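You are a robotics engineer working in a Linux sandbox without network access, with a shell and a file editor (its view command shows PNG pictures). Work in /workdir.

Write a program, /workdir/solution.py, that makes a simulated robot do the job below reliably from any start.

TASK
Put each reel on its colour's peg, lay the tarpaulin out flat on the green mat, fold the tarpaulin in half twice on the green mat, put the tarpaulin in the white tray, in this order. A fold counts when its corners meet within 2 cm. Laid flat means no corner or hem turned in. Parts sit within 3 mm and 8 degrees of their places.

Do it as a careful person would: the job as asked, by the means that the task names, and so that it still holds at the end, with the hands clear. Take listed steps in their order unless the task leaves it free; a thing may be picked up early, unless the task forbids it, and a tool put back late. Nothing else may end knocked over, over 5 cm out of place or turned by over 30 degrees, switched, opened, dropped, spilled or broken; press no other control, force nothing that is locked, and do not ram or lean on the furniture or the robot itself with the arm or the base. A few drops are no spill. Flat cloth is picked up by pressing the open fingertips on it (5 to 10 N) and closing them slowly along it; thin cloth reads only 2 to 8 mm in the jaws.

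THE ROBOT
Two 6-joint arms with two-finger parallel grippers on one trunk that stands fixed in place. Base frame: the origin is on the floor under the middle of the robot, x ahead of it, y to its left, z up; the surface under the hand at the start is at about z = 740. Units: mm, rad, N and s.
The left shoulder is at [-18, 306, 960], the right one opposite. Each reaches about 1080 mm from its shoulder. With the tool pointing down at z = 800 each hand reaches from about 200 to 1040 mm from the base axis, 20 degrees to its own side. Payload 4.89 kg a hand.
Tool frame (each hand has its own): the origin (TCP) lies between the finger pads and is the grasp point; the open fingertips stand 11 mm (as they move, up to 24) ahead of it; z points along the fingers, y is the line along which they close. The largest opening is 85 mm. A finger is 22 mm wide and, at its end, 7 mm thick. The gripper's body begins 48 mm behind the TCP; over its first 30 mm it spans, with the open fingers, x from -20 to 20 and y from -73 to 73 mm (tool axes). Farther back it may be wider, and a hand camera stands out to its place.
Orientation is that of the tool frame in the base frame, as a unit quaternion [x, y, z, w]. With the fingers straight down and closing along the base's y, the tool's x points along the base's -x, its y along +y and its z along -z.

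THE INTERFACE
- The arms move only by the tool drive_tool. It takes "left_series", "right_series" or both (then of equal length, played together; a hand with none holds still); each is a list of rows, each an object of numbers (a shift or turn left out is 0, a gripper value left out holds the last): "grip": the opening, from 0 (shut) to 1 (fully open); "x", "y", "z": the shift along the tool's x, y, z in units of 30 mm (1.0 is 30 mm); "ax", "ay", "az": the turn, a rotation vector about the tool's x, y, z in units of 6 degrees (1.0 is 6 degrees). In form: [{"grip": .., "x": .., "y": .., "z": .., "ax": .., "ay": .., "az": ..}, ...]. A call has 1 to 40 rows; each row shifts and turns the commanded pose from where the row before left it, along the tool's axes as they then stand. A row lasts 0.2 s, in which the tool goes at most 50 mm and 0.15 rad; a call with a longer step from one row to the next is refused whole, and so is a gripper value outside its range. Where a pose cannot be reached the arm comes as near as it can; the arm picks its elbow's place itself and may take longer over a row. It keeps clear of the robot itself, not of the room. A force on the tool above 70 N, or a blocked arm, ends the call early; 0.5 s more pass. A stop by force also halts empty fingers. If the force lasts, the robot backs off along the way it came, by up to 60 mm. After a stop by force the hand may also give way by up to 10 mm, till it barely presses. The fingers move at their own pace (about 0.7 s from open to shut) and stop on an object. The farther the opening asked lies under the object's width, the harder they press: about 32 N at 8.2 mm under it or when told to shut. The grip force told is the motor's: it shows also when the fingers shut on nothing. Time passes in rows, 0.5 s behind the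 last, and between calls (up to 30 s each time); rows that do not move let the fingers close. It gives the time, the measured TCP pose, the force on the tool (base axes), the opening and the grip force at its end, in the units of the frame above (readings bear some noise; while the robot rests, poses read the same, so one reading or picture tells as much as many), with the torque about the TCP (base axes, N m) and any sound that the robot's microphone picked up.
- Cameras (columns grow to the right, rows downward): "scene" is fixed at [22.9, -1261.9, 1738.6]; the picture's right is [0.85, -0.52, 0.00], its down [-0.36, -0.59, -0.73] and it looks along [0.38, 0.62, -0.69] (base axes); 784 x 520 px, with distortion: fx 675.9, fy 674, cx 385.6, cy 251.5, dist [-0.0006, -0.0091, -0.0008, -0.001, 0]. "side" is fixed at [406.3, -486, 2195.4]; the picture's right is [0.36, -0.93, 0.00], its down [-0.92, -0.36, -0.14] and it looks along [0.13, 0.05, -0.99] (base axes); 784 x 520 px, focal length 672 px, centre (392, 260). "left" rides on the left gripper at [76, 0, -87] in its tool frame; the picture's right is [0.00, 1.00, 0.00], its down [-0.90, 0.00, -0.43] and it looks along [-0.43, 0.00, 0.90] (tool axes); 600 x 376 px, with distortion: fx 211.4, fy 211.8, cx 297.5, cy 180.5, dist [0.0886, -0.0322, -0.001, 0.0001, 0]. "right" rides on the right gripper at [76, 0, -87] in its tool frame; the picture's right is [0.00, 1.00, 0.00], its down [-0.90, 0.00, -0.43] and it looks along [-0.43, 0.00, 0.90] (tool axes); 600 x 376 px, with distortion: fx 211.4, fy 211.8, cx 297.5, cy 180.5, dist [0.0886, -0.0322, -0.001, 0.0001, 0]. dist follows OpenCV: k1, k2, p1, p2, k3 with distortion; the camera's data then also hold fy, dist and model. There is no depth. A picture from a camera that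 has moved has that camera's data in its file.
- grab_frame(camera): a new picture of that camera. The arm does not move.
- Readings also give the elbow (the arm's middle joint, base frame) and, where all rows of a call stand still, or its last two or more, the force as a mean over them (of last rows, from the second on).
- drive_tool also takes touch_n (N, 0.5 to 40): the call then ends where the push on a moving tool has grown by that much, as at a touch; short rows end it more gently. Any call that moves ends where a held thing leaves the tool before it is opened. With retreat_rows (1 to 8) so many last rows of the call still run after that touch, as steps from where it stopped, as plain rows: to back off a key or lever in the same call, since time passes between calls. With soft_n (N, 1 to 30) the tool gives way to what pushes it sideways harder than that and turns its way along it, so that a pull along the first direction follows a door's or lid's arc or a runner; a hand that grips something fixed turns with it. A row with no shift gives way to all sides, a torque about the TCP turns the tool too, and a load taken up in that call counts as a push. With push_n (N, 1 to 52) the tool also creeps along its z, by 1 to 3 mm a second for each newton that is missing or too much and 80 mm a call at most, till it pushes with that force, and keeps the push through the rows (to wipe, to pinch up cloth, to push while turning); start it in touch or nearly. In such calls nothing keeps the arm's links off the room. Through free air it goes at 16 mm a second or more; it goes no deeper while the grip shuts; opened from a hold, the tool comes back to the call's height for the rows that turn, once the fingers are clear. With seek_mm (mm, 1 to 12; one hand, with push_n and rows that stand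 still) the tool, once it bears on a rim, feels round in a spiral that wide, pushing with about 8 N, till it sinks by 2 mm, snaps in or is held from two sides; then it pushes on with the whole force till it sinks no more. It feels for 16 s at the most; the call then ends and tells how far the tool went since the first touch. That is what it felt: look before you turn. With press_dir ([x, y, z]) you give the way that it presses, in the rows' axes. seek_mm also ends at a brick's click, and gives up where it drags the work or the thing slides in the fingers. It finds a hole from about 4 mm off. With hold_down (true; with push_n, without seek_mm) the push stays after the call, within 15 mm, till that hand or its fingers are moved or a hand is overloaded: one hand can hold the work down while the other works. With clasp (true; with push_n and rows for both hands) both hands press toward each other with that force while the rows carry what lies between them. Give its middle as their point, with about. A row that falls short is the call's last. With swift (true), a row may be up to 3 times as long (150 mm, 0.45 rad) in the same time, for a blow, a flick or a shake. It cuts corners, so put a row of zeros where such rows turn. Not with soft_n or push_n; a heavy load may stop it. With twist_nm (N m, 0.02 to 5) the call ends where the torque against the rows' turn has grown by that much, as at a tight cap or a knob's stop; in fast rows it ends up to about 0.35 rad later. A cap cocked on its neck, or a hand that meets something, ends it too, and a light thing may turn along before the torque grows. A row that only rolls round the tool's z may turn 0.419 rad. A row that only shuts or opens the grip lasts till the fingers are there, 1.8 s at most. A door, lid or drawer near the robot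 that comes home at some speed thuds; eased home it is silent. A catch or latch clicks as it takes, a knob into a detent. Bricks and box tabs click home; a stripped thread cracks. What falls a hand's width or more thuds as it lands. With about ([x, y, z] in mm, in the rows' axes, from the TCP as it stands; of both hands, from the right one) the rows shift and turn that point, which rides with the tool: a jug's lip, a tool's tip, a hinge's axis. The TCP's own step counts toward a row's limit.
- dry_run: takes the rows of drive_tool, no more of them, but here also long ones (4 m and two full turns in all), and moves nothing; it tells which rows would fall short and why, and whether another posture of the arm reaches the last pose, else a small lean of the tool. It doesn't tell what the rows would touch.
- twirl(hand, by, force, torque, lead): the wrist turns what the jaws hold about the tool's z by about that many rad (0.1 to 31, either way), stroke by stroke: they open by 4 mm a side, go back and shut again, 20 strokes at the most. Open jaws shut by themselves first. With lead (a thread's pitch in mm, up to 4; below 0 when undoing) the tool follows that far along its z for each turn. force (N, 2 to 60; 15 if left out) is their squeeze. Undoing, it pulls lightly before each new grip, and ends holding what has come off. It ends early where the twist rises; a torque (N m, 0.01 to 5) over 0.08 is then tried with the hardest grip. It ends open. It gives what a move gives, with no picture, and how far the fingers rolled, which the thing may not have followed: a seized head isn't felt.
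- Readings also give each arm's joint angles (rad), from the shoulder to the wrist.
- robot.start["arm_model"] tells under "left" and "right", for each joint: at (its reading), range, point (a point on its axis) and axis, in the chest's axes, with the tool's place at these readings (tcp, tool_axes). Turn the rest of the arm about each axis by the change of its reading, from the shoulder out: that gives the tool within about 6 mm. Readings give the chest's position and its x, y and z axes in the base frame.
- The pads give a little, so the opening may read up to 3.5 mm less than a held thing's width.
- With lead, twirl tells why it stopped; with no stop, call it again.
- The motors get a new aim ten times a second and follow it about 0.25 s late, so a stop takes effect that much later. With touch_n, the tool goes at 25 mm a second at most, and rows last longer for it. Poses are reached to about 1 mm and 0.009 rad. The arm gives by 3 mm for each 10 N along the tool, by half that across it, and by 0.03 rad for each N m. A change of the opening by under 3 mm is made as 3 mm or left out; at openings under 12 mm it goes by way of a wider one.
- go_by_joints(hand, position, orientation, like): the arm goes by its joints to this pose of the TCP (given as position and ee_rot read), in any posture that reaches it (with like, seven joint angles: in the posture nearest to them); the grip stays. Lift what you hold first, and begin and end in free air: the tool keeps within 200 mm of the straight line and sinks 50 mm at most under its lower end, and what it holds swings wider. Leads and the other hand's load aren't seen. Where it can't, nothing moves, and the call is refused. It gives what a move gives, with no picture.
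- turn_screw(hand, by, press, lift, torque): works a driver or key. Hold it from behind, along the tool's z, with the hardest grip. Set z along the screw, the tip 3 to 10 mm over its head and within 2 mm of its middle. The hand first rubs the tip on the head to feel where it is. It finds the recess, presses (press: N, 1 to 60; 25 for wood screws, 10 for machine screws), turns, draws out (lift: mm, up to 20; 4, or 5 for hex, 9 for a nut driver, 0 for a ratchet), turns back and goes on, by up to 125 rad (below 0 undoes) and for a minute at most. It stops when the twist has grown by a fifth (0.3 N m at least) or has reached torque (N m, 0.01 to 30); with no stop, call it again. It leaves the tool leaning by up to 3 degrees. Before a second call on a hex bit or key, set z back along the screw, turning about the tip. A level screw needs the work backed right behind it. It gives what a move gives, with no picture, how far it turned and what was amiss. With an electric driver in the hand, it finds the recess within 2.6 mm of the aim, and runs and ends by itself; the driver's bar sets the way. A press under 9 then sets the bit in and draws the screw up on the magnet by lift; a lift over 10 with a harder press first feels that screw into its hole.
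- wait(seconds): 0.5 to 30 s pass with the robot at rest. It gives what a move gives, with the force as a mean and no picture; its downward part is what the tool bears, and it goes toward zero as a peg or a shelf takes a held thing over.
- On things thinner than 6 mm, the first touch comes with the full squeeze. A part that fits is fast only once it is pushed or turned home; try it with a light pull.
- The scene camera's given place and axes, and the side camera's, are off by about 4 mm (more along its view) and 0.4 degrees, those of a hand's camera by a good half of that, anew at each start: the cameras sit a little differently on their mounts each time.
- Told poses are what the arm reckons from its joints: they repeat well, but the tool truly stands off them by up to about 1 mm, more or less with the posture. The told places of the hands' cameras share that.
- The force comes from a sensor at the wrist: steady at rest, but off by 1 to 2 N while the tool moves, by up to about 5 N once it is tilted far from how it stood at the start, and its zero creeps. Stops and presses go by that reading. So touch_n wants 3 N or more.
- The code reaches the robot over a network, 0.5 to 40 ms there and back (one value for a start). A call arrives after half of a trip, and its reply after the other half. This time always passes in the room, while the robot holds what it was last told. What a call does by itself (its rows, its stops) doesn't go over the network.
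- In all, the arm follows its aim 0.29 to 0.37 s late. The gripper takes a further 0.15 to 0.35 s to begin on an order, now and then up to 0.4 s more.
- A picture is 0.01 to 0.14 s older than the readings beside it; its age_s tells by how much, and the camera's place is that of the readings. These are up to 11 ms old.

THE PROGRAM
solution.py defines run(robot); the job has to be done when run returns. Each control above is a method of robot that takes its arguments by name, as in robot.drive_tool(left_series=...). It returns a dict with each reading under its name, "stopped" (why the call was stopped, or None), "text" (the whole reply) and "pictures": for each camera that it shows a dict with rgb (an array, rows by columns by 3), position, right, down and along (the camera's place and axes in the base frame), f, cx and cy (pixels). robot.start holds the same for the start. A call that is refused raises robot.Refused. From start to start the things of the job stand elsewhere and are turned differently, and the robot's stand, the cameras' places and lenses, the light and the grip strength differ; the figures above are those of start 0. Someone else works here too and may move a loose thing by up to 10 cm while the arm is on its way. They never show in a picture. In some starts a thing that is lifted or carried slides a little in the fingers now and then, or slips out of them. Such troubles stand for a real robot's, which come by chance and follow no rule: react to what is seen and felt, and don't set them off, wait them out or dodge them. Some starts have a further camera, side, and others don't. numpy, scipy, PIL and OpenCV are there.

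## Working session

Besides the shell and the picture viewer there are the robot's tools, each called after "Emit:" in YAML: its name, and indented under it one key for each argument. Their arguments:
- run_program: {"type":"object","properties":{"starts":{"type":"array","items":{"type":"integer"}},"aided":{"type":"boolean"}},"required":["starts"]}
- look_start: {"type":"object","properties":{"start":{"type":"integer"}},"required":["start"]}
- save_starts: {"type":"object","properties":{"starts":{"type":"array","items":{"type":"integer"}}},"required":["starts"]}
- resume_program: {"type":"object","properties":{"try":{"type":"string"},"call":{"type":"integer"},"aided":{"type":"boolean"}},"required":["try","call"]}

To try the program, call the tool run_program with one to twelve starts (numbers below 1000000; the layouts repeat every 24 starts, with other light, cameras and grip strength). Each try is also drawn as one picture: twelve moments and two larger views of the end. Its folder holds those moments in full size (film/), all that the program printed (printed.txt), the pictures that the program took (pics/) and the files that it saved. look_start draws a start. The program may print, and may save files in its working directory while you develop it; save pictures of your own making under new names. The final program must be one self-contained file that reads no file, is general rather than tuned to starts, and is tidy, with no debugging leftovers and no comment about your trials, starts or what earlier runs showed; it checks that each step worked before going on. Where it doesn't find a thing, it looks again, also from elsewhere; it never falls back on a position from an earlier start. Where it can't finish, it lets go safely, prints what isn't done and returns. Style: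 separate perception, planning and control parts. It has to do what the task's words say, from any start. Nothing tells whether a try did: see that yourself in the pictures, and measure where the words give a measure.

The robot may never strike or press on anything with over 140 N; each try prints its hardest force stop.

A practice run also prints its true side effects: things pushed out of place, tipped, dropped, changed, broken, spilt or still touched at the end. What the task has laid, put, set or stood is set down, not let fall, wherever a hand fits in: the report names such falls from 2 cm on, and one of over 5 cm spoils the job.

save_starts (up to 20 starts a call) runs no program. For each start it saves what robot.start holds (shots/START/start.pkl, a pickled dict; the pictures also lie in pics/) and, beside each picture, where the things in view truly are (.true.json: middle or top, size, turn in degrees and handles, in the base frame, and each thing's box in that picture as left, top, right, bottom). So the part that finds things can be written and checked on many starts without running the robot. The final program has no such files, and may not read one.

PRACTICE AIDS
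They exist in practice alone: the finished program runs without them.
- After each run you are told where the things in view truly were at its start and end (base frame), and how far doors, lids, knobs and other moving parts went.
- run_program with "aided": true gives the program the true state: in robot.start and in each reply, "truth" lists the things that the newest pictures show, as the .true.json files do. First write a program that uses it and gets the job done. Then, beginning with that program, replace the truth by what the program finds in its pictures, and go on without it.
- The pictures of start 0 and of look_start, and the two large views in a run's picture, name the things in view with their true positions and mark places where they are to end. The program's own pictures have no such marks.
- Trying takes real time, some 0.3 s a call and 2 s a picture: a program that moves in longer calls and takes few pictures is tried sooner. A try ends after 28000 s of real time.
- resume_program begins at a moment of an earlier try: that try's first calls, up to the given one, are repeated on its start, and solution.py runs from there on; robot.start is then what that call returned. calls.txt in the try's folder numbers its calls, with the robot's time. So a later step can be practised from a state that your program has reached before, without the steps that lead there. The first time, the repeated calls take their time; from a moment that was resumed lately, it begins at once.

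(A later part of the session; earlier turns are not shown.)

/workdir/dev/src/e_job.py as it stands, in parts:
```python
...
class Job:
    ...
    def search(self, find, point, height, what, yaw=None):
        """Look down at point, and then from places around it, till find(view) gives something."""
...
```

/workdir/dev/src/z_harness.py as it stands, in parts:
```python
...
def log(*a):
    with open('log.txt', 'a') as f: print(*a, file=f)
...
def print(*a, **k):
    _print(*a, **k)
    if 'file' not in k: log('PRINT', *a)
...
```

```bash
cd /workdir; for s in 0 1 8 10; do echo "=== $s"; grep -E "TARP|PRINT|CRASH|SHEET|PINCH|PARAM|TENT|TAUT|SLIDE|RESCUE|CALIB|STOP" runs/015_start$s/log.txt | cut -c1-230 | head -60; done
```

```text
=== 0
CALIB left [ 3.1 -1.1  2.1 -1.6 -2.8 -2.3] {'black': array([ 263.3, -643. ]), 'green': array([ 298. , -608.3]), 'yellow': array([ 332.8, -573.7]), 'red': array([ 367.5, -539.2])}
CALIB right [ 1.  -1.3 -4.6 -2.1 -3.7  3. ] {'black': array([ 262.3, -641.6]), 'green': array([ 297., -607.]), 'yellow': array([ 331.7, -572.4]), 'red': array([ 366.3, -537.7])}
  #28 t54.5 r88 10 rows {'touch_n': 4} ('r', [263.0, -641.9, 773.8], [0.2, -0.5, 0.4], 28.8) STOP stopped in row 10 (right hand): the force on the tool changed by as much as was asked; the commanded pose now lies on the row's line
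  #42 t75.3 r125 10 rows {'touch_n': 4} ('r', [297.3, -607.6, 773.6], [0.0, 0.7, 2.6], 28.1) STOP stopped in row 10 (right hand): the force on the tool changed by as much as was asked; the commanded pose now lies on the row's line
  #56 t93.8 r158 10 rows {'touch_n': 4} ('r', [331.7, -572.3, 773.7], [0.5, -0.4, 0.3], 28.8) STOP stopped in row 10 (right hand): the force on the tool changed by as much as was asked; the commanded pose now lies on the row's lin
  #70 t113.5 r196 10 rows {'touch_n': 4} ('r', [366.9, -538.4, 773.5], [0.3, 0.3, 0.5], 28.1) STOP stopped in row 10 (right hand): the force on the tool changed by as much as was asked; the commanded pose now lies on the row's lin
SLIDE {'right': (array([ 916.4, -396.4]), array([ 452.7, -465.5]))} [[ 627.4 -433.6] -45.0 [270. 360.]]
SHEET 0 [[ 625.7 -435.7] -45.2 [267.6 357.2]] exp [[ 627.4 -433.6] -45.0 [270. 360.]] [[408, -468], [594, -659], [843, -406], [658, -211]] fill 1.003
TARP f0 [[595, -660, 743], [844, -404, 743], [659, -211, 744], [407, -468, 743]] top 746.0 open 1.0 {} MAX 0
PARAM 0 58.0 10.0 3
PARAM 0 50.0 5.0 3
PINCH True {'left': (array([ 546.3, -356.9]), -45, array([ 2., -2.]), 8.9, array([ 3. , -4. ,  2.8])), 'right': (array([ 705. , -514.4]), 135, array([ 0., -0.]), 2.4, array([-0.2,  0.5,  1. ]))} dir 45.2 [-93.7 117.9]
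  #87 t156.7 r310 3 rows {} ('l', [544.1, -355.0, 811.6], [0.5, 0.0, -0.9], 0.0) ('r', [704.1, -513.0, 815.4], [-0.1, 0.1, -0.2], 2.4) STOP stopped in row 3 (left hand): the held thing left the tool; the commanded pose is now the 
PRINT Stopped: stopped in row 3 (left hand): the held thing left the tool; the commanded pose is now the measured one.
PRINT Not done: the first fold; the second fold; the tarpaulin in the tray.
  #88 t159.3 r321 9 rows {'touch_n': 3} ('r', [704.7, -513.2, 777.5], [-0.1, 0.4, 1.0], 2.4) STOP stopped in row 9 (right hand): the force on the tool changed by as much as was asked; the commanded pose now lies on the row's line,
=== 1
CALIB right [ 2.2  1.1 -0.4  0.2 -3.3  1.6] {'black': array([ 641.1, -218.2]), 'green': array([ 641.1, -169.3]), 'yellow': array([ 641.2, -120.4]), 'red': array([641.2, -71.4])}
CALIB left [ 0.7  2.4  2.9  1.7 -0.9 -1.1] {'black': array([ 639.2, -218.2]), 'green': array([ 639.2, -169.3]), 'yellow': array([ 639.2, -120.3]), 'red': array([639.2, -71.4])}
  #31 t59.1 r102 10 rows {'touch_n': 4} ('l', [639.2, -218.3, 773.8], [-0.6, 0.5, 0.0], 28.8) STOP stopped in row 10 (left hand): the force on the tool changed by as much as was asked; the commanded pose now lies on the row's line
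  #45 t81.0 r143 10 rows {'touch_n': 4} ('l', [639.9, -169.9, 773.9], [-0.8, -0.3, 0.6], 28.8) STOP stopped in row 10 (left hand): the force on the tool changed by as much as was asked; the commanded pose now lies on the row's lin
  #59 t101.3 r187 10 rows {'touch_n': 4} ('l', [639.3, -120.2, 773.7], [0.0, -0.8, 1.2], 28.8) STOP stopped in row 10 (left hand): the force on the tool changed by as much as was asked; the commanded pose now lies on the row's lin
  #73 t121.4 r223 10 rows {'touch_n': 4} ('l', [639.4, -71.8, 774.4], [0.3, -1.2, 0.5], 28.8) STOP stopped in row 10 (left hand): the force on the tool changed by as much as was asked; the commanded pose now lies on the row's line
SLIDE {'left': (array([883.2, 432.7]), array([640.6,  38.8]))} [[741.4 184.9] 0.1 [270. 360.]]
SHEET 0 [[745.3 184.9] 0.5 [267.1 356.1]] exp [[741.4 184.9] 0.1 [270. 360.]] [[614, 6], [883, 8], [875, 361], [609, 365]] fill 1.008
TARP f0 [[884, 9, 743], [877, 362, 743], [610, 366, 744], [616, 6, 743]] top 750.0 open 1.0 {} MAX 0
PARAM 0 42.0 10.0 12
SLIDE {'left': (array([842. , 333.5]), array([841.9, 339.5])), 'right': (array([843.8,  35.6]), array([843.9,  29.6]))} [[745.3 184.9] 0.5 [270. 360.]]
SHEET 0 [[745.8 183. ] 0.1 [268.3 358.1]] exp [[745.3 184.9] 0.5 [270. 360.]] [[613, 5], [882, 3], [878, 360], [610, 364]] fill 1.001
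TARP f0 [[882, 4, 743], [879, 361, 743], [612, 365, 744], [614, 6, 743]] top 746.0 open 1.0 {} MAX 0
PARAM 0 42.0 5.0 12
PINCH True {'left': (array([858. , 183.6]), 0, array([1., 0.]), 2.6, array([ 1. , -0.1,  0.5])), 'right': (array([633.7, 182.4]), 0, array([2., 0.]), 1.9, array([1.8, 0.4, 2.2]))} dir -89.7 [-93.8 122.2]
TAUT 1.9999999999999998 [-3.1 -1.2 -0.4] [ 2.2 -0.1 -1. ]
TENT 0 seen [[-6.5, -3.3], [-6.1, -0.1]] true [[250.0, 147.3, 1.0], [243.6, -142.7, 1.0], [-23.4, -145.1, 2.0], [-17.0, 146.9, 1.0]] span 227.2 open [2.6, 1.9]
SHEET 0 [[744.8 179.3] 1.7 [269.8 298.8]] exp [[745.8 183. ] 0.1 [268.3 358.1]] [[617, 28], [886, 32], [874, 330], [603, 327]] fill 0.998
TARP f0 [[886, 32, 743], [874, 331, 743], [606, 327, 744], [618, 29, 743]] top 776.0 open 0.86 {} MAX 0
PARAM 0 42.0 7.0 6
SLIDE {'left': (array([739.9, 300.6]), array([738.4, 334.2])), 'right': (array([750.5,  58.1]), array([751.9,  24.5]))} [[744.8 179.3] 1.7 [270. 360.]]
SHEET 0 [[745.3 179.9] 1.7 [268.8 355.1]] exp [[744.8 179.3] 1.7 [270. 360.]] [[618, 0], [887, 5], [872, 359], [604, 356]] fill 0.996
TARP f0 [[888, 5, 743], [873, 360, 743], [605, 356, 744], [619, 1, 743]] top 749.0 open 1.0 {} MAX 0
PINCH True {'left': (array([857.6, 183.9]), 2, array([1., 0.]), 2.6, array([ 1. , -0.2,  0.3])), 'right': (array([632.9, 175.9]), 2, array([2., 0.]), 1.9, array([2.9, 0.7, 2.1]))} dir -88.0 [-120.1   94.4]
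TAUT 5.0 [-3.5 -0.5  0.3] [ 3.7 -0.3 -0.8]
TENT 0 seen [[-4.8, -4.6], [-5.2, 0.5]] true [[253.6, 149.0, 1.0], [247.6, -142.5, 1.0], [-19.5, -145.5, 2.0], [-14.5, 145.9, 1.0]] span 231.4 open [2.6, 1.9]
SHEET 0 [[748.3 177. ] 3.3 [269.4 305.8]] exp [[745.3 179.9] 1.7 [268.8 355.1]] [[625, 16], [894, 33], [871, 331], [602, 328]] fill 1.001
TARP f0 [[895, 33, 743], [873, 332, 743], [605, 328, 744], [626, 17, 743]] top 773.0 open 0.88 {} MAX 0
PARAM 0 42.0 7.0 12
SLIDE {'left': (array([756.6, 301.8]), array([754.3, 332.2])), 'right': (array([775.2,  53.5]), array([777.5,  23.1]))} [[748.3 177. ] 3.3 [270. 360.]]
SHEET 0 [[748.9 178. ] 3.4 [268.4 355.3]] exp [[748.3 177. ] 3.3 [270. 360.]] [[628, -6], [895, 7], [871, 360], [602, 350]] fill 0.997
TARP f0 [[897, 9, 743], [871, 361, 743], [604, 351, 744], [629, -5, 743]] top 750.0 open 1.0 {} MAX 0
SLIDE {'left': (array([790.6, 329.3]), array([790.2, 334.9])), 'right': (array([811.2,  31.3]), array([811.6,  25.6]))} [[748.9 178. ] 3.4 [270. 360.]]
SHEET 0 [[749.5 177. ] 3.2 [268.8 355.9]] exp [[748.9 178. ] 3.4 [270. 360.]] [[627, -6], [895, 5], [872, 360], [604, 349]] fill 0.997
TARP f0 [[896, 5, 743], [872, 360, 743], [606, 350, 744], [628, -6, 743]] top 749.0 open 1.0 {} MAX 0
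PINCH True {'left': (array([861.7, 183.8]), 3, array([1., 0.]), 2.6, array([ 1.5, -0.6,  0.5])), 'right': (array([637.3, 170.1]), 3, array([2., 0.]), 2.6, array([2.1, 1. , 2.3]))} dir -86.5 [-120.3   94.7]
TAUT 2.9999999999999996 [-3.9 -0.7 -0.1] [ 2.9 -0.2 -0.3]
TENT 0 seen [[-7.2, -0.5], [-6.3, 0.5]] true [[253.3, 147.0, 1.0], [245.2, -143.9, 1.0], [-21.1, -146.5, 2.0], [-14.2, 147.4, 1.0]] span 228.9 open [2.6, 2.6]
SHEET 0 [[752.  173.2] 4.4 [268.1 297.8]] exp [[749.5 177. ] 3.2 [268.8 355.9]] [[631, 16], [899, 34], [872, 329], [605, 314]] fill 1.004
TARP f0 [[901, 34, 743], [874, 329, 743], [606, 314, 744], [633, 16, 743]] top 769.0 open 0.85 {} MAX 0
PARAM 0 58.0 10.0 3
SLIDE {'left': (array([745.9, 293.8]), array([742.8, 327.8])), 'right': (array([767.5,  53.1]), array([770.6,  19.1]))} [[752.  173.2] 4.4 [270. 360.]]
SHEET 0 [[752.2 172.9] 4.3 [269.3 354.7]] exp [[752.  173.2] 4.4 [270. 360.]] [[633, -13], [901, 5], [872, 357], [603, 343]] fill 0.995
TARP f0 [[903, 6, 743], [873, 358, 743], [605, 344, 744], [635, -12, 743]] top 750.0 open 1.0 {} MAX 0
SLIDE {'left': (array([800.4, 325. ]), array([799.8, 331.1])), 'right': (array([825.4,  28.3]), array([825.9,  22.2]))} [[752.2 172.9] 4.3 [270. 360.]]
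SHEET 0 [[752.3 172.6] 4.0 [267.9 356. ]] exp [[752.2 172.9] 4.3 [270. 360.]] [[633, -12], [900, 3], [872, 358], [604, 342]] fill 0.998
TARP f0 [[901, 3, 743], [873, 358, 743], [606, 343, 744], [634, -12, 743]] top 748.0 open 1.0 {} MAX 0
PINCH True {'left': (array([863.9, 181. ]), 4, array([1., 0.]), 2.9, array([ 2.6, -0.7,  0.8])), 'right': (array([640.7, 164.2]), 4, array([2., 0.]), 2.6, array([4.3, 0.4, 2.2]))} dir -85.7 [-120.3   86.7]
TAUT 3.0000000000000004 [-2.5 -1.5 -0.4] [ 3.  -0.2 -0.8]
TENT 0 seen [[-6.3, -0.2], [-5.8, 2.0]] true [[251.7, 133.1, 1.0], [246.0, -131.1, 1.0], [-21.5, -133.6, 2.0], [-15.0, 132.6, 1.0]] span 228.2 open [2.9, 2.6]
SHEET 0 [[755.5 176.7] 3.8 [268.5 270.5]] exp [[752.3 172.6] 4.0 [267.9 356. ]] [[633, 34], [901, 50], [878, 317], [610, 306]] fill 1.004
TARP f0 [[902, 50, 743], [880, 318, 743], [612, 307, 744], [634, 35, 743]] top 768.0 open 0.78 {} MAX 0
PARAM 0 42.0 5.0 12
SLIDE {'left': (array([751. , 283.8]), array([747. , 331.4])), 'right': (array([769.1,  70.1]), array([773.1,  22.5]))} [[755.5 176.7] 3.8 [270. 360.]]
SHEET 0 [[755.4 174. ] 4.1 [268.1 354.7]] exp [[755.5 176.7] 3.8 [270. 360.]] [[636, -11], [904, 5], [875, 358], [607, 343]] fill 0.999
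TARP f0 [[905, 6, 743], [875, 360, 743], [608, 345, 744], [637, -10, 743]] top 750.0 open 1.0 {} MAX 0
PINCH True {'left': (array([867.1, 182.8]), 4, array([1., 0.]), 2.6, array([0.9, 0.1, 0.8])), 'right': (array([643.7, 165.3]), 4, array([2., 0.]), 1.9, array([1.9, 0.4, 2.4]))} dir -85.5 [-120.1   94.3]
TAUT 4.0 [-3.  -0.9 -0.3] [ 2.3 -0.7 -0.8]
TENT 0 seen [[-8.0, -0.1], [-7.5, 1.3]] true [[254.5, 145.9, 1.0], [245.7, -142.6, 1.0], [-21.9, -145.2, 2.0], [-14.2, 145.3, 1.0]] span 230.3 open [2.6, 1.9]
TARP hang [[884, 305, 745], [874, 307, 749], [613, 296, 748], [619, 281, 746]] top 924.0 open 0.07 {'01': [10, -2, -4], '23': [-6, 15, 2]} MAX 16.3
=== 8
CALIB right [ 2.1  0.8 -4.5  0.5 -0.4 -0.5] {'black': array([ 440.6, -269.1]), 'green': array([ 440.5, -220. ]), 'yellow': array([ 440.5, -170.9]), 'red': array([ 440.5, -121.9])}
CALIB left [ 0.8 -0.5  0.9  0.6  2.2  0.6] {'black': array([ 440.8, -268.9]), 'green': array([ 440.9, -219.8]), 'yellow': array([ 440.9, -170.7]), 'red': array([ 441. , -121.6])}
  #31 t58.2 r93 10 rows {'touch_n': 4} ('l', [441.0, -268.5, 773.4], [0.3, 0.5, 0.9], 28.5) STOP stopped in row 10 (left hand): the force on the tool changed by as much as was asked; the commanded pose now lies on the row's line, 
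  #45 t78.1 r125 10 rows {'touch_n': 4} ('l', [441.3, -219.4, 773.6], [-0.3, 0.6, 0.6], 28.8) STOP stopped in row 10 (left hand): the force on the tool changed by as much as was asked; the commanded pose now lies on the row's line
  #73 t117.1 r190 10 rows {'touch_n': 4} ('l', [440.6, -121.7, 774.5], [0.2, 0.4, 1.1], 28.8) STOP stopped in row 10 (left hand): the force on the tool changed by as much as was asked; the commanded pose now lies on the row's line
SLIDE {'left': (array([668.7, 378.1]), array([448.5,  -9.2]))} [[549.4 136.9] 0.1 [270. 360.]]
SHEET 0 [[555.6 150. ] -0.3 [269.3 357.3]] exp [[549.4 136.9] 0.1 [270. 360.]] [[423, -26], [692, -31], [689, 325], [419, 333]] fill 0.995
TARP f0 [[690, -31, 743], [686, 326, 743], [417, 334, 744], [421, -26, 743]] top 745.0 open 1.0 {} MAX 0
PARAM 0 34.0 10.0 12
PARAM 0 50.0 5.0 3
PINCH True {'left': (array([668.2, 150.2]), 0, array([0., 0.]), 2.5, array([ 0.2, -0.7,  0.7])), 'right': (array([443. , 149.8]), 0, array([0., 0.]), 2.8, array([1.6, 0.8, 0.5]))} dir -89.9 [-120.5   91.1]
TAUT 2.9999999999999996 [-2.7  0.1 -0.1] [ 2.3  0.9 -1.3]
TENT 0 seen [[-2.8, -3.2], [-5.4, 11.8]] true [[238.5, 150.0, 1.0], [235.2, -146.0, 1.0], [-34.8, -143.6, 2.0], [-29.5, 132.4, 1.0]] span 230.1 open [2.5, 2.5]
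SHEET 0 [[544.6 154.5] -1.4 [268.4 293. ]] exp [[555.6 150. ] -0.3 [269.3 357.3]] [[411, 17], [678, -1], [679, 296], [410, 306]] fill 0.997
TARP f0 [[679, 0, 743], [677, 298, 743], [408, 307, 744], [409, 16, 743]] top 773.0 open 0.83 {} MAX 0
PARAM 0 34.0 7.0 12
SLIDE {'left': (array([537.3, 273.3]), array([537.3, 309.8])), 'right': (array([537.4,  36.4]), array([537.4,  -0.2]))} [[544.6 154.5] -1.4 [270. 360.]]
SHEET 0 [[543.6 151.4] -1.1 [268.8 350.7]] exp [[544.6 154.5] -1.4 [270. 360.]] [[409, -17], [677, -31], [678, 322], [409, 331]] fill 0.992
TARP f0 [[678, -31, 743], [677, 324, 743], [408, 332, 744], [409, -18, 743]] top 751.0 open 1.0 {} MAX 0
SLIDE {'left': (array([504.3, 300.1]), array([504.3, 308.1])), 'right': (array([503.9,   6.1]), array([503.9,  -1.9]))} [[543.6 151.4] -1.1 [270. 360.]]
SHEET 0 [[543. 147.] -1.0 [268.5 352.2]] exp [[543.6 151.4] -1.1 [270. 360.]] [[409, -23], [678, -35], [677, 318], [409, 328]] fill 0.993
TARP f0 [[676, -36, 743], [676, 319, 743], [407, 329, 744], [408, -24, 743]] top 751.0 open 1.0 {} MAX 0
SLIDE {'left': (array([526.1, 295.8]), array([526.1, 302.7])), 'right': (array([526.3,  -0.4]), array([526.3,  -7.3]))} [[543. 147.] -1.0 [270. 360.]]
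SHEET 0 [[541.6 143.3] -1.1 [268.2 352.1]] exp [[543. 147.] -1.0 [270. 360.]] [[408, -26], [675, -39], [676, 314], [408, 324]] fill 0.994
TARP f0 [[675, -39, 743], [675, 316, 743], [406, 325, 744], [406, -27, 743]] top 751.0 open 1.0 {} MAX 0
SLIDE {'left': (array([515.9, 292.3]), array([515.9, 299.4])), 'right': (array([515.6,  -3.6]), array([515.6, -10.6]))} [[541.6 143.3] -1.1 [270. 360.]]
SHEET 0 [[541.5 144.6] -1.0 [267.6 351.6]] exp [[541.6 143.3] -1.1 [270. 360.]] [[407, -26], [675, -37], [676, 316], [408, 325]] fill 0.997
TARP f0 [[675, -37, 743], [674, 318, 743], [406, 327, 744], [407, -26, 743]] top 751.0 open 1.0 {} MAX 0
SLIDE {'left': (array([526.4, 292.9]), array([526.5, 300.2])), 'right': (array([525.6,  -2.5]), array([525.6,  -9.8]))} [[541.5 144.6] -1.0 [270. 360.]]
SHEET 0 [[541.3 141.5] -0.9 [267.4 352.1]] exp [[541.5 144.6] -1.0 [270. 360.]] [[408, -29], [675, -40], [675, 313], [408, 322]] fill 0.996
TARP f0 [[675, -40, 743], [674, 315, 743], [406, 323, 744], [407, -30, 743]] top 751.0 open 1.0 {} MAX 0
SLIDE {'left': (array([528.1, 290. ]), array([528.1, 297. ])), 'right': (array([528.,  -6.]), array([528., -13.]))} [[541.3 141.5] -0.9 [270. 360.]]
SHEET 0 [[541.7 140.4] -1.0 [267.  351.9]] exp [[541.3 141.5] -0.9 [270. 360.]] [[408, -31], [674, -40], [676, 312], [409, 321]] fill 0.996
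TARP f0 [[674, -42, 743], [674, 313, 743], [407, 321, 744], [407, -32, 743]] top 751.0 open 1.0 {} MAX 0
SLIDE {'left': (array([533.5, 288.7]), array([533.6, 295.7])), 'right': (array([532.6,  -7.2]), array([532.6, -14.3]))} [[541.7 140.4] -1.0 [270. 360.]]
SHEET 0 [[542.1 140. ] -1.0 [267.9 351.4]] exp [[541.7 140.4] -1.0 [270. 360.]] [[408, -30], [676, -41], [676, 311], [409, 320]] fill 0.994
TARP f0 [[674, -42, 743], [675, 313, 743], [407, 321, 744], [406, -31, 743]] top 751.0 open 1.0 {} MAX 0
SLIDE {'left': (array([524.5, 288.3]), array([524.5, 295.7])), 'right': (array([523.8,  -6.9]), array([523.8, -14.3]))} [[542.1 140. ] -1.0 [270. 360.]]
SHEET 0 [[541.  143.5] -1.1 [267. 352.]] exp [[542.1 140. ] -1.0 [270. 360.]] [[407, -27], [673, -38], [676, 315], [408, 324]] fill 0.997
TARP f0 [[673, -39, 743], [674, 316, 743], [407, 325, 744], [406, -27, 743]] top 751.0 open 1.0 {} MAX 0
SLIDE {'left': (array([514.9, 292.4]), array([514.9, 299.6])), 'right': (array([513.6,  -3.3]), array([513.6, -10.4]))} [[541.  143.5] -1.1 [270. 360.]]
SHEET 0 [[540.9 139.5] -1.1 [268.4 351.6]] exp [[541.  143.5] -1.1 [270. 360.]] [[406, -31], [674, -42], [676, 311], [407, 320]] fill 0.997
TARP f0 [[673, -43, 743], [674, 312, 743], [406, 321, 744], [405, -32, 743]] top 751.0 open 1.0 {} MAX 0
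SLIDE {'left': (array([522.5, 288. ]), array([522.6, 295.3])), 'right': (array([521.1,  -7.5]), array([521. , -14.7]))} [[540.9 139.5] -1.1 [270. 360.]]
SHEET 0 [[541.5 141.1] -1.5 [268.8 352.5]] exp [[540.9 139.5] -1.1 [270. 360.]] [[406, -29], [673, -42], [678, 312], [409, 323]] fill 0.992
TARP f0 [[672, -42, 743], [675, 313, 743], [407, 324, 744], [404, -29, 743]] top 751.0 open 1.0 {} MAX 0
SLIDE {'left': (array([527.7, 290.1]), array([527.7, 296.8])), 'right': (array([524.5,  -6.3]), array([524.5, -13.1]))} [[541.5 141.1] -1.5 [270. 360.]]
SHEET 0 [[541.  135.9] -1.5 [268.5 351.9]] exp [[541.5 141.1] -1.5 [270. 360.]] [[405, -33], [674, -47], [676, 306], [409, 318]] fill 0.994
TARP f0 [[672, -47, 743], [675, 308, 743], [407, 319, 744], [404, -34, 743]] top 751.0 open 1.0 {} MAX 0
SLIDE {'left': (array([518.7, 284.9]), array([518.8, 292.1])), 'right': (array([515.7, -10.8]), array([515.6, -17.9]))} [[541.  135.9] -1.5 [270. 360.]]
SHEET 0 [[540.8 130.7] -1.5 [268.  352.3]] exp [[541.  135.9] -1.5 [270. 360.]] [[405, -39], [673, -52], [676, 301], [409, 313]] fill 0.995
TARP f0 [[672, -52, 743], [674, 303, 743], [406, 314, 744], [404, -39, 743]] top 751.0 open 1.0 {} MAX 0
PRINT Stopped: it does not lie flat on the mat.
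PRINT Not done: the first fold; the second fold; the tarpaulin in the tray.
=== 10
CALIB right [ 0.8 -0.1  2.5  2.2  0.8 -0.4] {'black': array([ 591.2, -218.5]), 'green': array([ 591.1, -169.5]), 'yellow': array([ 590.9, -120.5]), 'red': array([590.9, -71.4])}
CALIB left [ 1.4  2.   0.2  3.  -0.8  1.9] {'black': array([ 589.5, -217.7]), 'green': array([ 589.4, -168.9]), 'yellow': array([ 589.2, -120.1]), 'red': array([589.1, -71.2])}
  #31 t59.5 r101 10 rows {'touch_n': 4} ('l', [589.2, -218.0, 774.6], [0.8, 0.5, 0.1], 28.8) STOP stopped in row 10 (left hand): the force on the tool changed by as much as was asked; the commanded pose now lies on the row's line,
RESCUE green [797.5 129.3 768. ]
  #43 t76.9 r135 4 rows {'touch_n': 3} ('l', [624.7, 188.2, 773.0], [-0.3, 0.1, 2.0], 28.8) STOP stopped in row 4 (left hand): the force on the tool changed by as much as was asked; the commanded pose now lies on the row's line, a
  #56 t96.4 r174 10 rows {'touch_n': 4} ('l', [589.2, -168.8, 774.1], [-0.1, 0.4, 1.2], 28.8) STOP stopped in row 10 (left hand): the force on the tool changed by as much as was asked; the commanded pose now lies on the row's line
  #70 t117.2 r216 10 rows {'touch_n': 4} ('l', [589.4, -119.5, 774.4], [-0.3, 0.1, 0.9], 28.5) STOP stopped in row 10 (left hand): the force on the tool changed by as much as was asked; the commanded pose now lies on the row's lin
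  #84 t136.3 r252 10 rows {'touch_n': 4} ('l', [589.2, -71.1, 774.0], [-0.3, -0.1, 0.9], 28.2) STOP stopped in row 10 (left hand): the force on the tool changed by as much as was asked; the commanded pose now lies on the row's lin
SLIDE {'left': (array([861.7, 428.9]), array([591. ,  41.8]))} [[691.9 187.9] 0.0 [270. 360.]]
SHEET 0 [[689.1 189.3] 2.0 [267.8 358.8]] exp [[691.9 187.9] 0.0 [270. 360.]] [[564, 8], [833, 13], [813, 370], [547, 367]] fill 1.000
TARP f0 [[834, 14, 743], [815, 369, 743], [548, 367, 744], [565, 7, 743]] top 747.0 open 1.0 {} MAX 0
PARAM 0 50.0 10.0 6
PARAM 0 50.0 5.0 12
PINCH True {'left': (array([800.8, 194.1]), 2, array([0., 0.]), 2.9, array([ 0.4, -0.6, -0.4])), 'right': (array([577.3, 184.4]), 2, array([0., 0.]), 1.9, array([ 1.5, -0.1,  1.1]))} dir -87.5 [-120.8   91.6]
TAUT 6.000000000000001 [-3.  -0.2 -0.1] [2.2 0.4 0.4]
TENT 0 seen [[-20.7, -0.9], [-19.3, -8.1]] true [[255.8, 143.3, 1.0], [236.2, -140.8, 1.0], [-31.2, -138.5, 2.0], [-13.6, 146.5, 1.0]] span 234.0 open [2.9, 1.9]
SHEET 0 [[685.2 188.7] 4.3 [267.7 300. ]] exp [[689.1 189.3] 2.0 [267.8 358.8]] [[567, 34], [835, 45], [803, 344], [536, 332]] fill 0.996
TARP f0 [[837, 46, 743], [806, 342, 743], [538, 332, 744], [568, 33, 743]] top 771.0 open 0.86 {} MAX 0
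PARAM 0 50.0 7.0 3
SLIDE {'left': (array([671.5, 310. ]), array([668.1, 342.8])), 'right': (array([697. ,  67.3]), array([700.5,  34.5]))} [[685.2 188.7] 4.3 [270. 360.]]
SHEET 0 [[685.4 193.1] 4.8 [268.8 352.8]] exp [[685.2 188.7] 4.3 [270. 360.]] [[570, 9], [838, 26], [801, 375], [533, 362]] fill 0.991
TARP f0 [[840, 27, 743], [804, 374, 743], [536, 362, 744], [571, 9, 743]] top 755.0 open 1.0 {} MAX 0
SLIDE {'left': (array([707.3, 342.6]), array([706.6, 349.5])), 'right': (array([737.9,  47.9]), array([738.6,  41.1]))} [[685.4 193.1] 4.8 [270. 360.]]
SHEET 0 [[685.  195.1] 5.0 [269.4 355.5]] exp [[685.4 193.1] 4.8 [270. 360.]] [[569, 11], [839, 26], [800, 381], [532, 363]] fill 0.989
TARP f0 [[840, 27, 743], [803, 380, 743], [535, 364, 744], [571, 11, 743]] top 750.0 open 1.0 {} MAX 0
SLIDE {'left': (array([618. , 340.6]), array([617.4, 346.1])), 'right': (array([650.1,  43.4]), array([650.7,  37.9]))} [[685.  195.1] 5.0 [270. 360.]]
SHEET 0 [[684.2 198.3] 4.8 [268.7 356. ]] exp [[685.  195.1] 5.0 [270. 360.]] [[568, 14], [837, 29], [800, 383], [532, 368]] fill 0.991
TARP f0 [[838, 30, 743], [802, 382, 743], [534, 368, 744], [570, 14, 743]] top 750.0 open 1.0 {} MAX 0
SLIDE {'left': (array([784.1, 206.7]), array([792.6, 187.5]))} [[692.3 187.1] 0.2 [268.7 356. ]]
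SHEET 0 [[690.1 188.6] 0.9 [267.7 352. ]] exp [[692.3 187.1] 0.2 [268.7 356. ]] [[562, 15], [830, 11], [817, 364], [551, 365]] fill 1.001
TARP f0 [[832, 12, 743], [820, 363, 743], [552, 366, 744], [563, 14, 743]] top 751.0 open 1.0 {} MAX 0
SLIDE {'left': (array([656.8, 336.6]), array([656.6, 343.8])), 'right': (array([666.9,  41.1]), array([667.1,  34. ]))} [[690.1 188.6] 0.9 [270. 360.]]
SHEET 0 [[689.7 190.1] 0.8 [267.3 355.7]] exp [[690.1 188.6] 0.9 [270. 360.]] [[562, 14], [829, 11], [818, 367], [551, 369]] fill 0.997
TARP f0 [[832, 12, 743], [820, 366, 743], [552, 370, 744], [563, 14, 743]] top 750.0 open 1.0 {} MAX 0
PINCH True {'left': (array([801.3, 192.6]), 1, array([0., 0.]), 2.6, array([ 1. , -0.5, -0.6])), 'right': (array([578.2, 187.5]), 1, array([0., 0.]), 6.7, array([ 2. , -0. ,  2.5]))} dir -88.7 [-120.2   90.6]
TAUT 2.9999999999999996 [-3.1  0.1 -0.2] [2.2 0.  0.1]
TENT 0 seen [[7.0, -25.6], [8.5, 10.1]] true [[246.8, 149.5, 1.0], [254.4, -123.4, 1.0], [-12.3, -144.9, 2.0], [-22.0, 136.0, 1.0]] span 226.6 open [2.6, 2.9]
SHEET 0 [[693.4 184.7] -2.0 [268.6 284.4]] exp [[689.7 190.1] 0.8 [267.3 355.7]] [[556, 47], [826, 38], [829, 317], [563, 337]] fill 0.998
TARP f0 [[826, 38, 743], [831, 315, 743], [565, 337, 744], [557, 47, 743]] top 775.0 open 0.83 {} MAX 0
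PARAM 0 34.0 5.0 12
SLIDE {'left': (array([706.8, 298. ]), array([707.5, 339. ])), 'right': (array([703.3,  70.1]), array([702.7,  29.1]))} [[693.4 184.7] -2.0 [270. 360.]]
SHEET 0 [[692.4 202.1] -1.9 [267.4 324.1]] exp [[693.4 184.7] -2.0 [270. 360.]] [[556, 44], [823, 37], [829, 354], [562, 374]] fill 1.000
TARP f0 [[826, 38, 743], [832, 353, 743], [565, 375, 744], [557, 43, 743]] top 769.0 open 0.93 {} MAX 0
SLIDE {'left': (array([722.3, 334.1]), array([722.7, 355.7])), 'right': (array([717.4,  67.4]), array([717. ,  45.8]))} [[692.4 202.1] -1.9 [270. 360.]]
SHEET 0 [[692.9 211.8] -1.9 [269.  347.8]] exp [[692.4 202.1] -1.9 [270. 360.]] [[555, 43], [825, 33], [830, 376], [562, 395]] fill 0.989
TARP f0 [[825, 34, 743], [832, 375, 743], [565, 395, 744], [556, 43, 743]] top 757.0 open 1.0 {} MAX 0
SLIDE {'left': (array([747.3, 354. ]), array([747.5, 363.9])), 'right': (array([742.5,  63.8]), array([742.3,  53.9]))} [[692.9 211.8] -1.9 [270. 360.]]
SHEET 0 [[692.7 214.5] -1.9 [267.9 355.5]] exp [[692.9 211.8] -1.9 [270. 360.]] [[555, 45], [824, 28], [829, 386], [563, 398]] fill 0.994
TARP f0 [[825, 30, 743], [832, 385, 743], [564, 398, 744], [556, 45, 743]] top 750.0 open 1.0 {} MAX 0
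SLIDE {'left': (array([620.2, 367.6]), array([620.3, 373.5])), 'right': (array([614.1,  69.5]), array([614. ,  63.6]))} [[692.7 214.5] -1.9 [270. 360.]]
SHEET 0 [[692.2 211.9] -1.6 [268.6 356.4]] exp [[692.7 214.5] -1.9 [270. 360.]] [[555, 39], [824, 28], [828, 383], [561, 397]] fill 0.993
TARP f0 [[825, 29, 743], [830, 382, 743], [563, 397, 744], [556, 40, 743]] top 748.0 open 1.0 {} MAX 0
SLIDE {'left': (array([688.2,  67.7]), array([693.2,  43.7]))} [[693.8 187.9] -0.2 [268.6 356.4]]
SHEET 0 [[692.5 189.8] 0.0 [268.9 356.1]] exp [[693.8 187.9] -0.2 [268.6 356.4]] [[561, 14], [830, 9], [824, 365], [555, 371]] fill 0.992
TARP f0 [[831, 10, 743], [826, 364, 743], [558, 371, 744], [562, 14, 743]] top 747.0 open 1.0 {} MAX 0
PINCH True {'left': (array([804.9, 190.8]), 1, array([0., 0.]), 2.6, array([ 0.1, -0.7, -0.5])), 'right': (array([580.1, 188.7]), 1, array([0., 0.]), 1.9, array([1.2, 1.4, 0.5]))} dir -89.5 [-93.6 125.4]
TAUT 4.0 [-2.7  0.2 -0.8] [ 2.6 -0.2  0.6]
TENT 0 seen [[-11.5, -4.3], [-9.0, 1.5]] true [[255.6, 145.2, 1.0], [245.7, -139.8, 1.0], [-21.3, -146.9, 2.0], [-13.4, 146.2, 1.0]] span 230.6 open [2.6, 1.9]
SHEET 0 [[690.4 189.8] 0.8 [268.7 297.2]] exp [[692.5 189.8] 0.0 [268.9 356.1]] [[561, 43], [831, 40], [819, 336], [551, 340]] fill 0.999
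TARP f0 [[831, 41, 743], [821, 335, 743], [553, 341, 744], [562, 42, 743]] top 772.0 open 0.86 {} MAX 0
```

```bash
cd /workdir && cat > dev/tents.py <<'EOF'
import sys,re,glob
for d in sys.argv[1:]:
    print('==',d); par=None; n=0; top=None; sheet=None
    for l in open(f'runs/{d}/log.txt'):
        if l.startswith('PARAM'): par=l.split()[1:]
        elif l.startswith('SLIDE'): n+=1
        elif l.startswith('SHEET'): sheet=re.search(r'\[\[.*?\] (\S+) \[(.*?)\]\]',l).group(2)
        elif l.startswith('PINCH'):
            m=re.findall(r"'(\w)\w+': \(array\(\[.*?\]\), (\S+), array\(\[(.*?)\]\), (\S+), array\(\[(.*?)\]\)",l)
            pin=l.split()[1]+' '+' '.join(f"{h}:l{abs(complex(*map(float,le.split(',')))):.0f} o{o}" for h,y,le,o,t in m)
            if 'False' in pin: print('  ',par,pin)
        elif l.startswith('TAUT'): taut=round(float(l.split()[1]))
        elif l.startswith('TENT'):
            print(f'  slides{n} [{sheet}] top{top}',' '.join(par or []),pin,'taut',taut,l[7:l.index('true')]); n=0
        elif l.startswith('TARP'):
            top=l.split('top')[1].split()[0]
            if 'MAX 0' not in l and 'TARP f0' not in l: print('   ',l.split()[1],l[l.index('top'):].strip()[:200])
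        elif l.startswith(('PRINT','CRASH','RESCUE')): print('   ',l.strip()[:150], f'(slides {n})')
EOF
python3 dev/tents.py 015_start{1,4,8,10,18,22}
```

```text
== 015_start1
  slides2 [268.3 358.1] top746.0 0 42.0 5.0 12 True l:l1 o2.6 r:l2 o1.9 taut 2 seen [[-6.5, -3.3], [-6.1, -0.1]] 
  slides1 [268.8 355.1] top749.0 0 42.0 7.0 6 True l:l1 o2.6 r:l2 o1.9 taut 5 seen [[-4.8, -4.6], [-5.2, 0.5]] 
  slides2 [268.8 355.9] top749.0 0 42.0 7.0 12 True l:l1 o2.6 r:l2 o2.6 taut 3 seen [[-7.2, -0.5], [-6.3, 0.5]] 
  slides2 [267.9 356. ] top748.0 0 58.0 10.0 3 True l:l1 o2.9 r:l2 o2.6 taut 3 seen [[-6.3, -0.2], [-5.8, 2.0]] 
  slides1 [268.1 354.7] top750.0 0 42.0 5.0 12 True l:l1 o2.6 r:l2 o1.9 taut 4 seen [[-8.0, -0.1], [-7.5, 1.3]] 
    hang top 924.0 open 0.07 {'01': [10, -2, -4], '23': [-6, 15, 2]} MAX 16.3
    down top 762.0 open 0.51 {'01': [10, 1, -1], '23': [-8, 1, 3]} MAX 10.1
    f1 top 756.0 open 0.52 {'01': [10, 0, -1], '23': [-8, 1, 3]} MAX 10.0
  slides0 [179.6 278.4] top756.0 1 54.0 5.0 12 True l:l0 o8.3 r:l1 o3.2 taut 0 seen [[0.7, 1.3], [8.4, -10.2]] 
    f1 top 774.0 open 0.44 {'01': [12, 1, -1], '23': [-2, 2, 3]} MAX 12.1
    f1 top 757.0 open 0.51 {'01': [12, 1, -1], '23': [-8, 0, 3]} MAX 12.1
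  slides1 [178.1 272.9] top757.0 1 62.0 5.0 12 True l:l0 o3.8 r:l1 o3.5 taut 1 seen [[4.8, -2.7], [26.9, 1.7]] 
    f1 top 777.0 open 0.41 {'01': [13, 2, -2], '23': [-6, 0, 3]} MAX 13.3
    f1 top 754.0 open 0.52 {'01': [13, 2, -2], '23': [-6, -1, 3]} MAX 13.3
  slides1 [178.7 272.3] top754.0 1 38.0 7.0 6 True l:l0 o8.0 r:l1 o6.7 taut 2 seen [[-7.4, 10.5], [0.3, -12.5]] 
    hang top 889.0 open 0.11 {'01': [-7, -3, -25], '02': [22, -13, -10], '03': [17, -7, 0], '12': [29, -10, 15], '13': [24, -4, 25], '23': [-5, 6, 10]} MAX 34.9
    down top 766.0 open 0.27 {'01': [22, -1, -1], '02': [17, -8, 3], '03': [7, -5, 1], '12': [-5, -7, 4], '13': [-15, -4, 2], '23': [-10, 3, -2]} MAX 22.0
    f2 top 764.0 open 0.29 {'01': [21, -1, -1], '02': [16, -8, 3], '03': [7, -5, 1], '12': [-5, -7, 4], '13': [-14, -4, 2], '23': [-9, 3, -2]} MAX 21.0
    PRINT Done. (slides 0)
== 015_start4
  slides1 [269.6 358.9] top745.0 0 50.0 5.0 3 True l:l0 o2.6 r:l1 o2.6 taut 4 seen [[-7.4, -7.1], [-9.4, 9.1]] 
  slides2 [269.4 355.8] top748.0 0 34.0 5.0 6 True l:l0 o2.3 r:l1 o4.3 taut 2 seen None 
  slides2 [270.5 356.6] top749.0 0 42.0 5.0 12 True l:l0 o2.3 r:l2 o4.0 taut 4 seen [[3.8, -7.6], [3.0, 23.6]] 
  slides3 [269.6 355.7] top750.0 0 42.0 10.0 6 True l:l0 o2.3 r:l1 o7.3 taut 4 seen [[-2.6, -7.6], [-3.7, 14.1]] 
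  slides5 [269.9 355.5] top748.0 0 42.0 10.0 6 True l:l0 o2.3 r:l2 o6.3 taut 3 seen [[-1.1, -8.7], [-1.2, 14.0]] 
  slides2 [269.3 356.1] top749.0 0 34.0 10.0 6 True l:l0 o2.3 r:l2 o4.3 taut 4 seen [[-5.6, -7.4], [-7.0, 4.0]] 
    hang top 929.0 open 0.07 {'01': [16, -6, -5], '23': [-16, 8, 17]} MAX 24.7
    down top 764.0 open 0.5 {'01': [16, 2, -2], '23': [-17, -8, 3]} MAX 19.0
    f1 top 765.0 open 0.53 {'01': [16, 2, -2], '23': [-17, -8, 3]} MAX 19.0
    f1 top 765.0 open 0.53 {'01': [16, 3, -2], '23': [-17, -9, 3]} MAX 19.5
  slides1 [172.8 278.7] top765.0 1 38.0 7.0 6 True l:l0 o5.6 r:l0 o2.3 taut 2 seen None 
    f1 top 773.0 open 0.47 {'01': [21, -6, 0], '23': [-7, -4, 3]} MAX 21.8
    f1 top 766.0 open 0.51 {'01': [21, -6, 0], '23': [-8, -5, 3]} MAX 21.8
  slides1 [169.2 273.8] top766.0 1 62.0 10.0 12 True l:l0 o8.2 r:l0 o7.9 taut 2 seen [[-0.4, 8.0], [-0.1, -17.6]] 
    f1 top 782.0 open 0.4 {'01': [24, -8, 0], '23': [-3, 2, 3]} MAX 25.3
    f1 top 767.0 open 0.51 {'01': [22, -6, 0], '23': [-7, 3, 3]} MAX 22.8
  slides1 [168.5 273.5] top767.0 1 62.0 10.0 3 True l:l0 o6.9 r:l0 o3.3 taut 1 seen [[-12.5, 18.1], [-13.6, -20.6]] 
    f1 top 781.0 open 0.42 {'01': [28, -12, 0], '23': [-6, 6, 3]} MAX 30.5
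    f1 top 766.0 open 0.51 {'01': [28, -13, 0], '23': [-7, 6, 3]} MAX 30.9
  slides1 [170.5 271.5] top766.0 1 62.0 7.0 3 True l:l0 o4.3 r:l0 o3.6 taut 2 seen [[-5.5, 6.4], [-2.6, -21.8]] 
    f1 top 782.0 open 0.41 {'01': [28, -13, 0], '23': [-4, 9, 3]} MAX 30.9
    f1 top 766.0 open 0.52 {'01': [28, -12, 0], '23': [-5, 11, 3]} MAX 30.5
  slides1 [170.1 269.7] top766.0 1 46.0 7.0 3 True l:l0 o4.3 r:l0 o3.6 taut 2 seen [[2.8, -1.6], [20.6, -2.8]] 
    f1 top 781.0 open 0.44 {'01': [30, -10, 0], '23': [-2, 10, 3]} MAX 31.6
    f1 top 767.0 open 0.51 {'01': [30, -11, 0], '23': [-4, 10, 3]} MAX 32.0
  slides1 [168.5 271.2] top767.0 1 54.0 10.0 6 True l:l0 o3.6 r:l0 o7.3 taut 3 seen [[12.4, -5.0], [20.5, 1.3]] 
    f1 top 782.0 open 0.44 {'01': [32, -5, 0], '23': [-1, 11, 3]} MAX 32.4
    f1 top 768.0 open 0.51 {'01': [31, -5, 0], '23': [-1, 10, 3]} MAX 31.4
  slides1 [172.3 270.6] top768.0 1 54.0 5.0 6 True l:l0 o3.6 r:l0 o3.3 taut 5 seen [[1.6, 6.5], [17.2, -12.8]] 
    f1 top 782.0 open 0.43 {'01': [29, 0, 0], '23': [5, 12, 2]} MAX 29.0
    f1 top 767.0 open 0.51 {'01': [27, -2, 0], '23': [-3, 11, 3]} MAX 27.1
    f1 top 766.0 open 0.51 {'01': [27, -3, -1], '23': [-4, 11, 3]} MAX 27.2
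    f1 top 759.0 open 0.52 {'01': [23, -2, 0], '23': [-8, 8, 3]} MAX 23.1
  slides3 [177.5 273.2] top759.0 1 62.0 5.0 6 True l:l0 o4.3 r:l0 o4.3 taut 2 seen [[-2.6, 2.9], [6.1, -18.9]] 
    f1 top 776.0 open 0.43 {'01': [27, -5, 0], '23': [-6, 7, 3]} MAX 27.5
    f1 top 760.0 open 0.52 {'01': [24, -4, 0], '23': [-20, -6, 2]} MAX 24.3
    f1 top 757.0 open 0.53 {'01': [24, -3, 0], '23': [-20, -4, 2]} MAX 24.2
    f1 top 758.0 open 0.52 {'01': [23, -5, 0], '23': [-20, -3, 2]} MAX 23.5
    f1 top 758.0 open 0.53 {'01': [24, -3, 0], '23': [-20, -3, 2]} MAX 24.2
  slides4 [172.4 276.3] top758.0 1 54.0 5.0 3 True l:l0 o3.6 r:l0 o3.3 taut 1 seen [[-5.8, -3.7], [4.1, -31.5]] 
    hang top 896.0 open 0.08 {'01': [-4, -8, -30], '02': [36, -4, -10], '03': [27, -3, -23], '12': [40, 4, 20], '13': [31, 5, 7], '23': [-9, 1, -13]} MAX 44.9
    down top 775.0 open 0.25 {'01': [30, -7, -3], '02': [24, -11, 0], '03': [32, -7, -2], '12': [-6, -4, 3], '13': [2, 0, 1], '23': [8, 4, -2]} MAX 32.8
    f2 top 767.0 open 0.28 {'01': [30, -7, -3], '02': [24, -11, 0], '03': [32, -7, -2], '12': [-6, -4, 3], '13': [2, 0, 1], '23': [8, 4, -2]} MAX 32.8
    PRINT Done. (slides 0)
== 015_start8
  slides1 [269.3 357.3] top745.0 0 50.0 5.0 3 True l:l0 o2.5 r:l0 o2.8 taut 3 seen [[-2.8, -3.2], [-5.4, 11.8]] 
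    PRINT Stopped: it does not lie flat on the mat. (slides 12)
    PRINT Not done: the first fold; the second fold; the tarpaulin in the tray. (slides 12)
== 015_start10
    RESCUE green [797.5 129.3 768. ] (slides 0)
  slides1 [267.8 358.8] top747.0 0 50.0 5.0 12 True l:l0 o2.9 r:l0 o1.9 taut 6 seen [[-20.7, -0.9], [-19.3, -8.1]] 
  slides5 [267.3 355.7] top750.0 0 50.0 7.0 3 True l:l0 o2.6 r:l0 o6.7 taut 3 seen [[7.0, -25.6], [8.5, 10.1]] 
  slides5 [268.9 356.1] top747.0 0 34.0 5.0 12 True l:l0 o2.6 r:l0 o1.9 taut 4 seen [[-11.5, -4.3], [-9.0, 1.5]] 
  slides2 [268.6 356.2] top749.0 0 58.0 5.0 6 True l:l0 o10.2 r:l0 o2.9 taut 2 seen [[-12.7, -17.1], [-11.3, -10.3]] 
    PRINT Stopped: it does not lie flat on the mat. (slides 12)
    PRINT Not done: the first fold; the second fold; the tarpaulin in the tray. (slides 12)
== 015_start18
    RESCUE black [701.6 187.2 768. ] (slides 0)
    PRINT black reel, once more: it is no longer where it was seen (slides 0)
  slides1 [268.  359.1] top747.0 0 58.0 7.0 3 True l:l0 o3.6 r:l0 o2.8 taut 2 seen [[-7.8, -2.8], [-6.8, 4.2]] 
    PRINT Stopped: it does not lie flat on the mat. (slides 12)
    PRINT Not done: the first fold; the second fold; the tarpaulin in the tray. (slides 12)
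== 015_start22
  slides1 [267.9 356.5] top747.0 0 34.0 7.0 6 True l:l0 o2.4 r:l0 o2.0 taut 2 seen [[-5.1, -12.5], [-5.9, 7.6]] 
  slides4 [267.3 355.4] top749.0 0 34.0 5.0 3 True l:l0 o2.8 r:l0 o3.6 taut 4 seen [[-2.0, -16.1], [-3.0, 12.7]] 
  slides4 [266.5 354.6] top748.0 0 58.0 5.0 6 True l:l0 o12.0 r:l0 o2.8 taut 4 seen [[-18.9, -0.4], [-20.5, 3.5]] 
    PRINT Stopped: it does not lie flat on the mat. (slides 12)
    PRINT Not done: the first fold; the second fold; the tarpaulin in the tray. (slides 12)
```

```bash
cd /workdir && cat dev/sheets.py; cat dev/lp.py; ls runs/015_start8/pics | tail -40 | tr '\n' ' '; python3 dev/sheets.py 4 380 015_start8:0,1,2,5 015_start18:0,1,2,6 015_start22:0,1,3,5
```

```text
import sys,re,glob,os,cv2,numpy as np,json
sys.path.insert(0,'/workdir/dev')
from cam0 import load
# sheets.py cols px run_start:idx,idx ...   top views of the pictures taken for SHEET lines
cols,W=int(sys.argv[1]),int(sys.argv[2]); ims=[]
for spec in sys.argv[3:]:
    name,_,idx=spec.partition(':'); r,s=name.split('_'); d=f'/workdir/runs/{int(r):03d}_start{s}'
    n=0; L=[]
    for l in open(d+'/log.txt'):
        if re.match(r'\s+#(\d+) grab (\w+)',l): n+=1
        m=re.match(r'SHEET \S+ \[\[\s*([-\d.]+)\s+([-\d.]+)',l)
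        if m: L.append((n,float(m[1]),float(m[2])))
    fs=sorted(glob.glob(d+'/pics/*.png'),key=lambda f:int(os.path.basename(f).split('_')[0]))[-n:]
    for i in ([int(k) for k in idx.split(',')] if idx else range(len(L))):
        if i>=len(L): continue
        k,x,y=L[i]; v=load(fs[k-1])
        S=float(os.environ.get('S',480)); g=(np.arange(W)-W/2)*S/W
        P=np.stack(np.broadcast_arrays(x-g[:,None],y-g[None,:],744.),-1)
        u=v.project(P.reshape(-1,3)).reshape(W,W,2).astype(np.float32)
        im=cv2.remap(np.ascontiguousarray(v.rgb[:,:,::-1]),u,None,cv2.INTER_CUBIC)
        im=cv2.convertScaleAbs(im,alpha=1.6)
        cv2.putText(im,f'{name}:{i%len(L)} {os.path.basename(fs[k-1])[:-4]}',(4,16),0,0.5,(0,255,255),1); ims.append(im)
while len(ims)%cols: ims.append(np.zeros_like(ims[0]))
cv2.imwrite('/workdir/dev/o.jpg',np.vstack([np.hstack(ims[i:i+cols]) for i in range(0,len(ims),cols)]),[1,88])
import sys,pickle,json,glob,time,os
exec(''.join(open(f).read() for f in sorted(glob.glob('/workdir/dev/src/[a-e]_*.py'))))
np.set_printoptions(precision=2,suppress=True,linewidth=200)
def pic(f):
    f=f.replace('.png',''); d=json.load(open(f+'.json')); d['rgb']=cv2.imread(f+'.png')[:,:,::-1].copy()
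    return View(f.split('_')[-1],d)
def show(ims,cols=None,name='dev/o.jpg'):
    ims=[np.uint8(np.clip(i if i.ndim==3 else np.repeat(i[...,None],3,2),0,1)*255)[:,:,::-1] for i in map(np.float32,ims)]
    h=max(i.shape[0] for i in ims); w=max(i.shape[1] for i in ims)
    ims=[cv2.copyMakeBorder(i,0,h-i.shape[0]+2,0,w-i.shape[1]+2,0) for i in ims]; cols=cols or len(ims)
    while len(ims)%cols: ims.append(np.zeros_like(ims[0]))
    cv2.imwrite('/workdir/'+name,np.vstack([np.hstack(ims[i:i+cols]) for i in range(0,len(ims),cols)]),[1,92])
079_left.json 079_left.png 087_left.json 087_left.png 094_left.json 094_left.png 097_left.json 097_left.png 106_left.json 106_left.png 117_left.json 117_left.png 118_right.json 118_right.png 125_left.json 125_left.png 134_left.json 134_left.png 143_left.json 143_left.png 152_left.json 152_left.png 161_left.json 161_left.png 170_left.json 170_left.png 179_left.json 179_left.png 188_left.json 188_left.png 197_left.json 197_left.png 206_left.json 206_left.png 215_left.json 215_left.png 223_left.json 223_left.png 232_left.json 232_left.png Traceback (most recent call last):
  File "/workdir/dev/sheets.py", line 9, in <module>
    for l in open(d+'/log.txt'):
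             ~~~~^^^^^^^^^^^^^^
FileNotFoundError: [Errno 2] No such file or directory: '/workdir/runs/015_startstart8/log.txt'
```

View /workdir/dev/o.jpg

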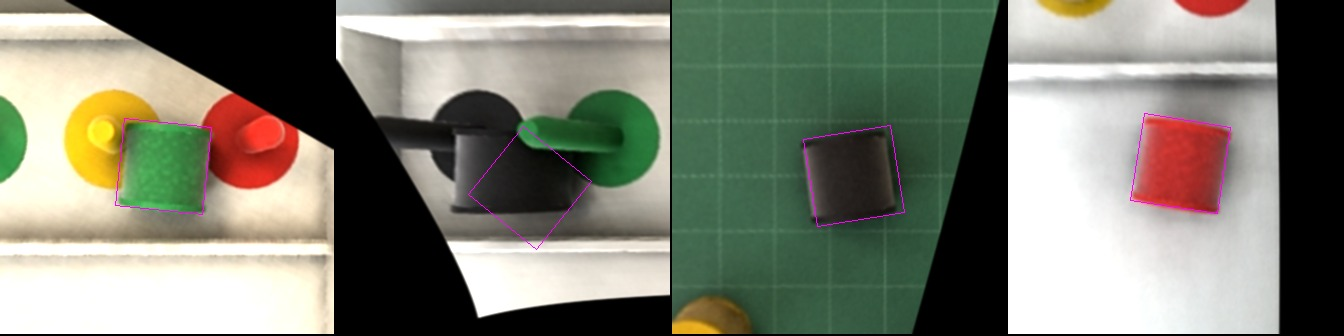

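```bash
cd /workdir && python3 dev/sheets.py 4 400 15_8:0,1,2,5 15_18:0,1,2,6 15_22:0,1,3,5
```

```text
(no output)
```

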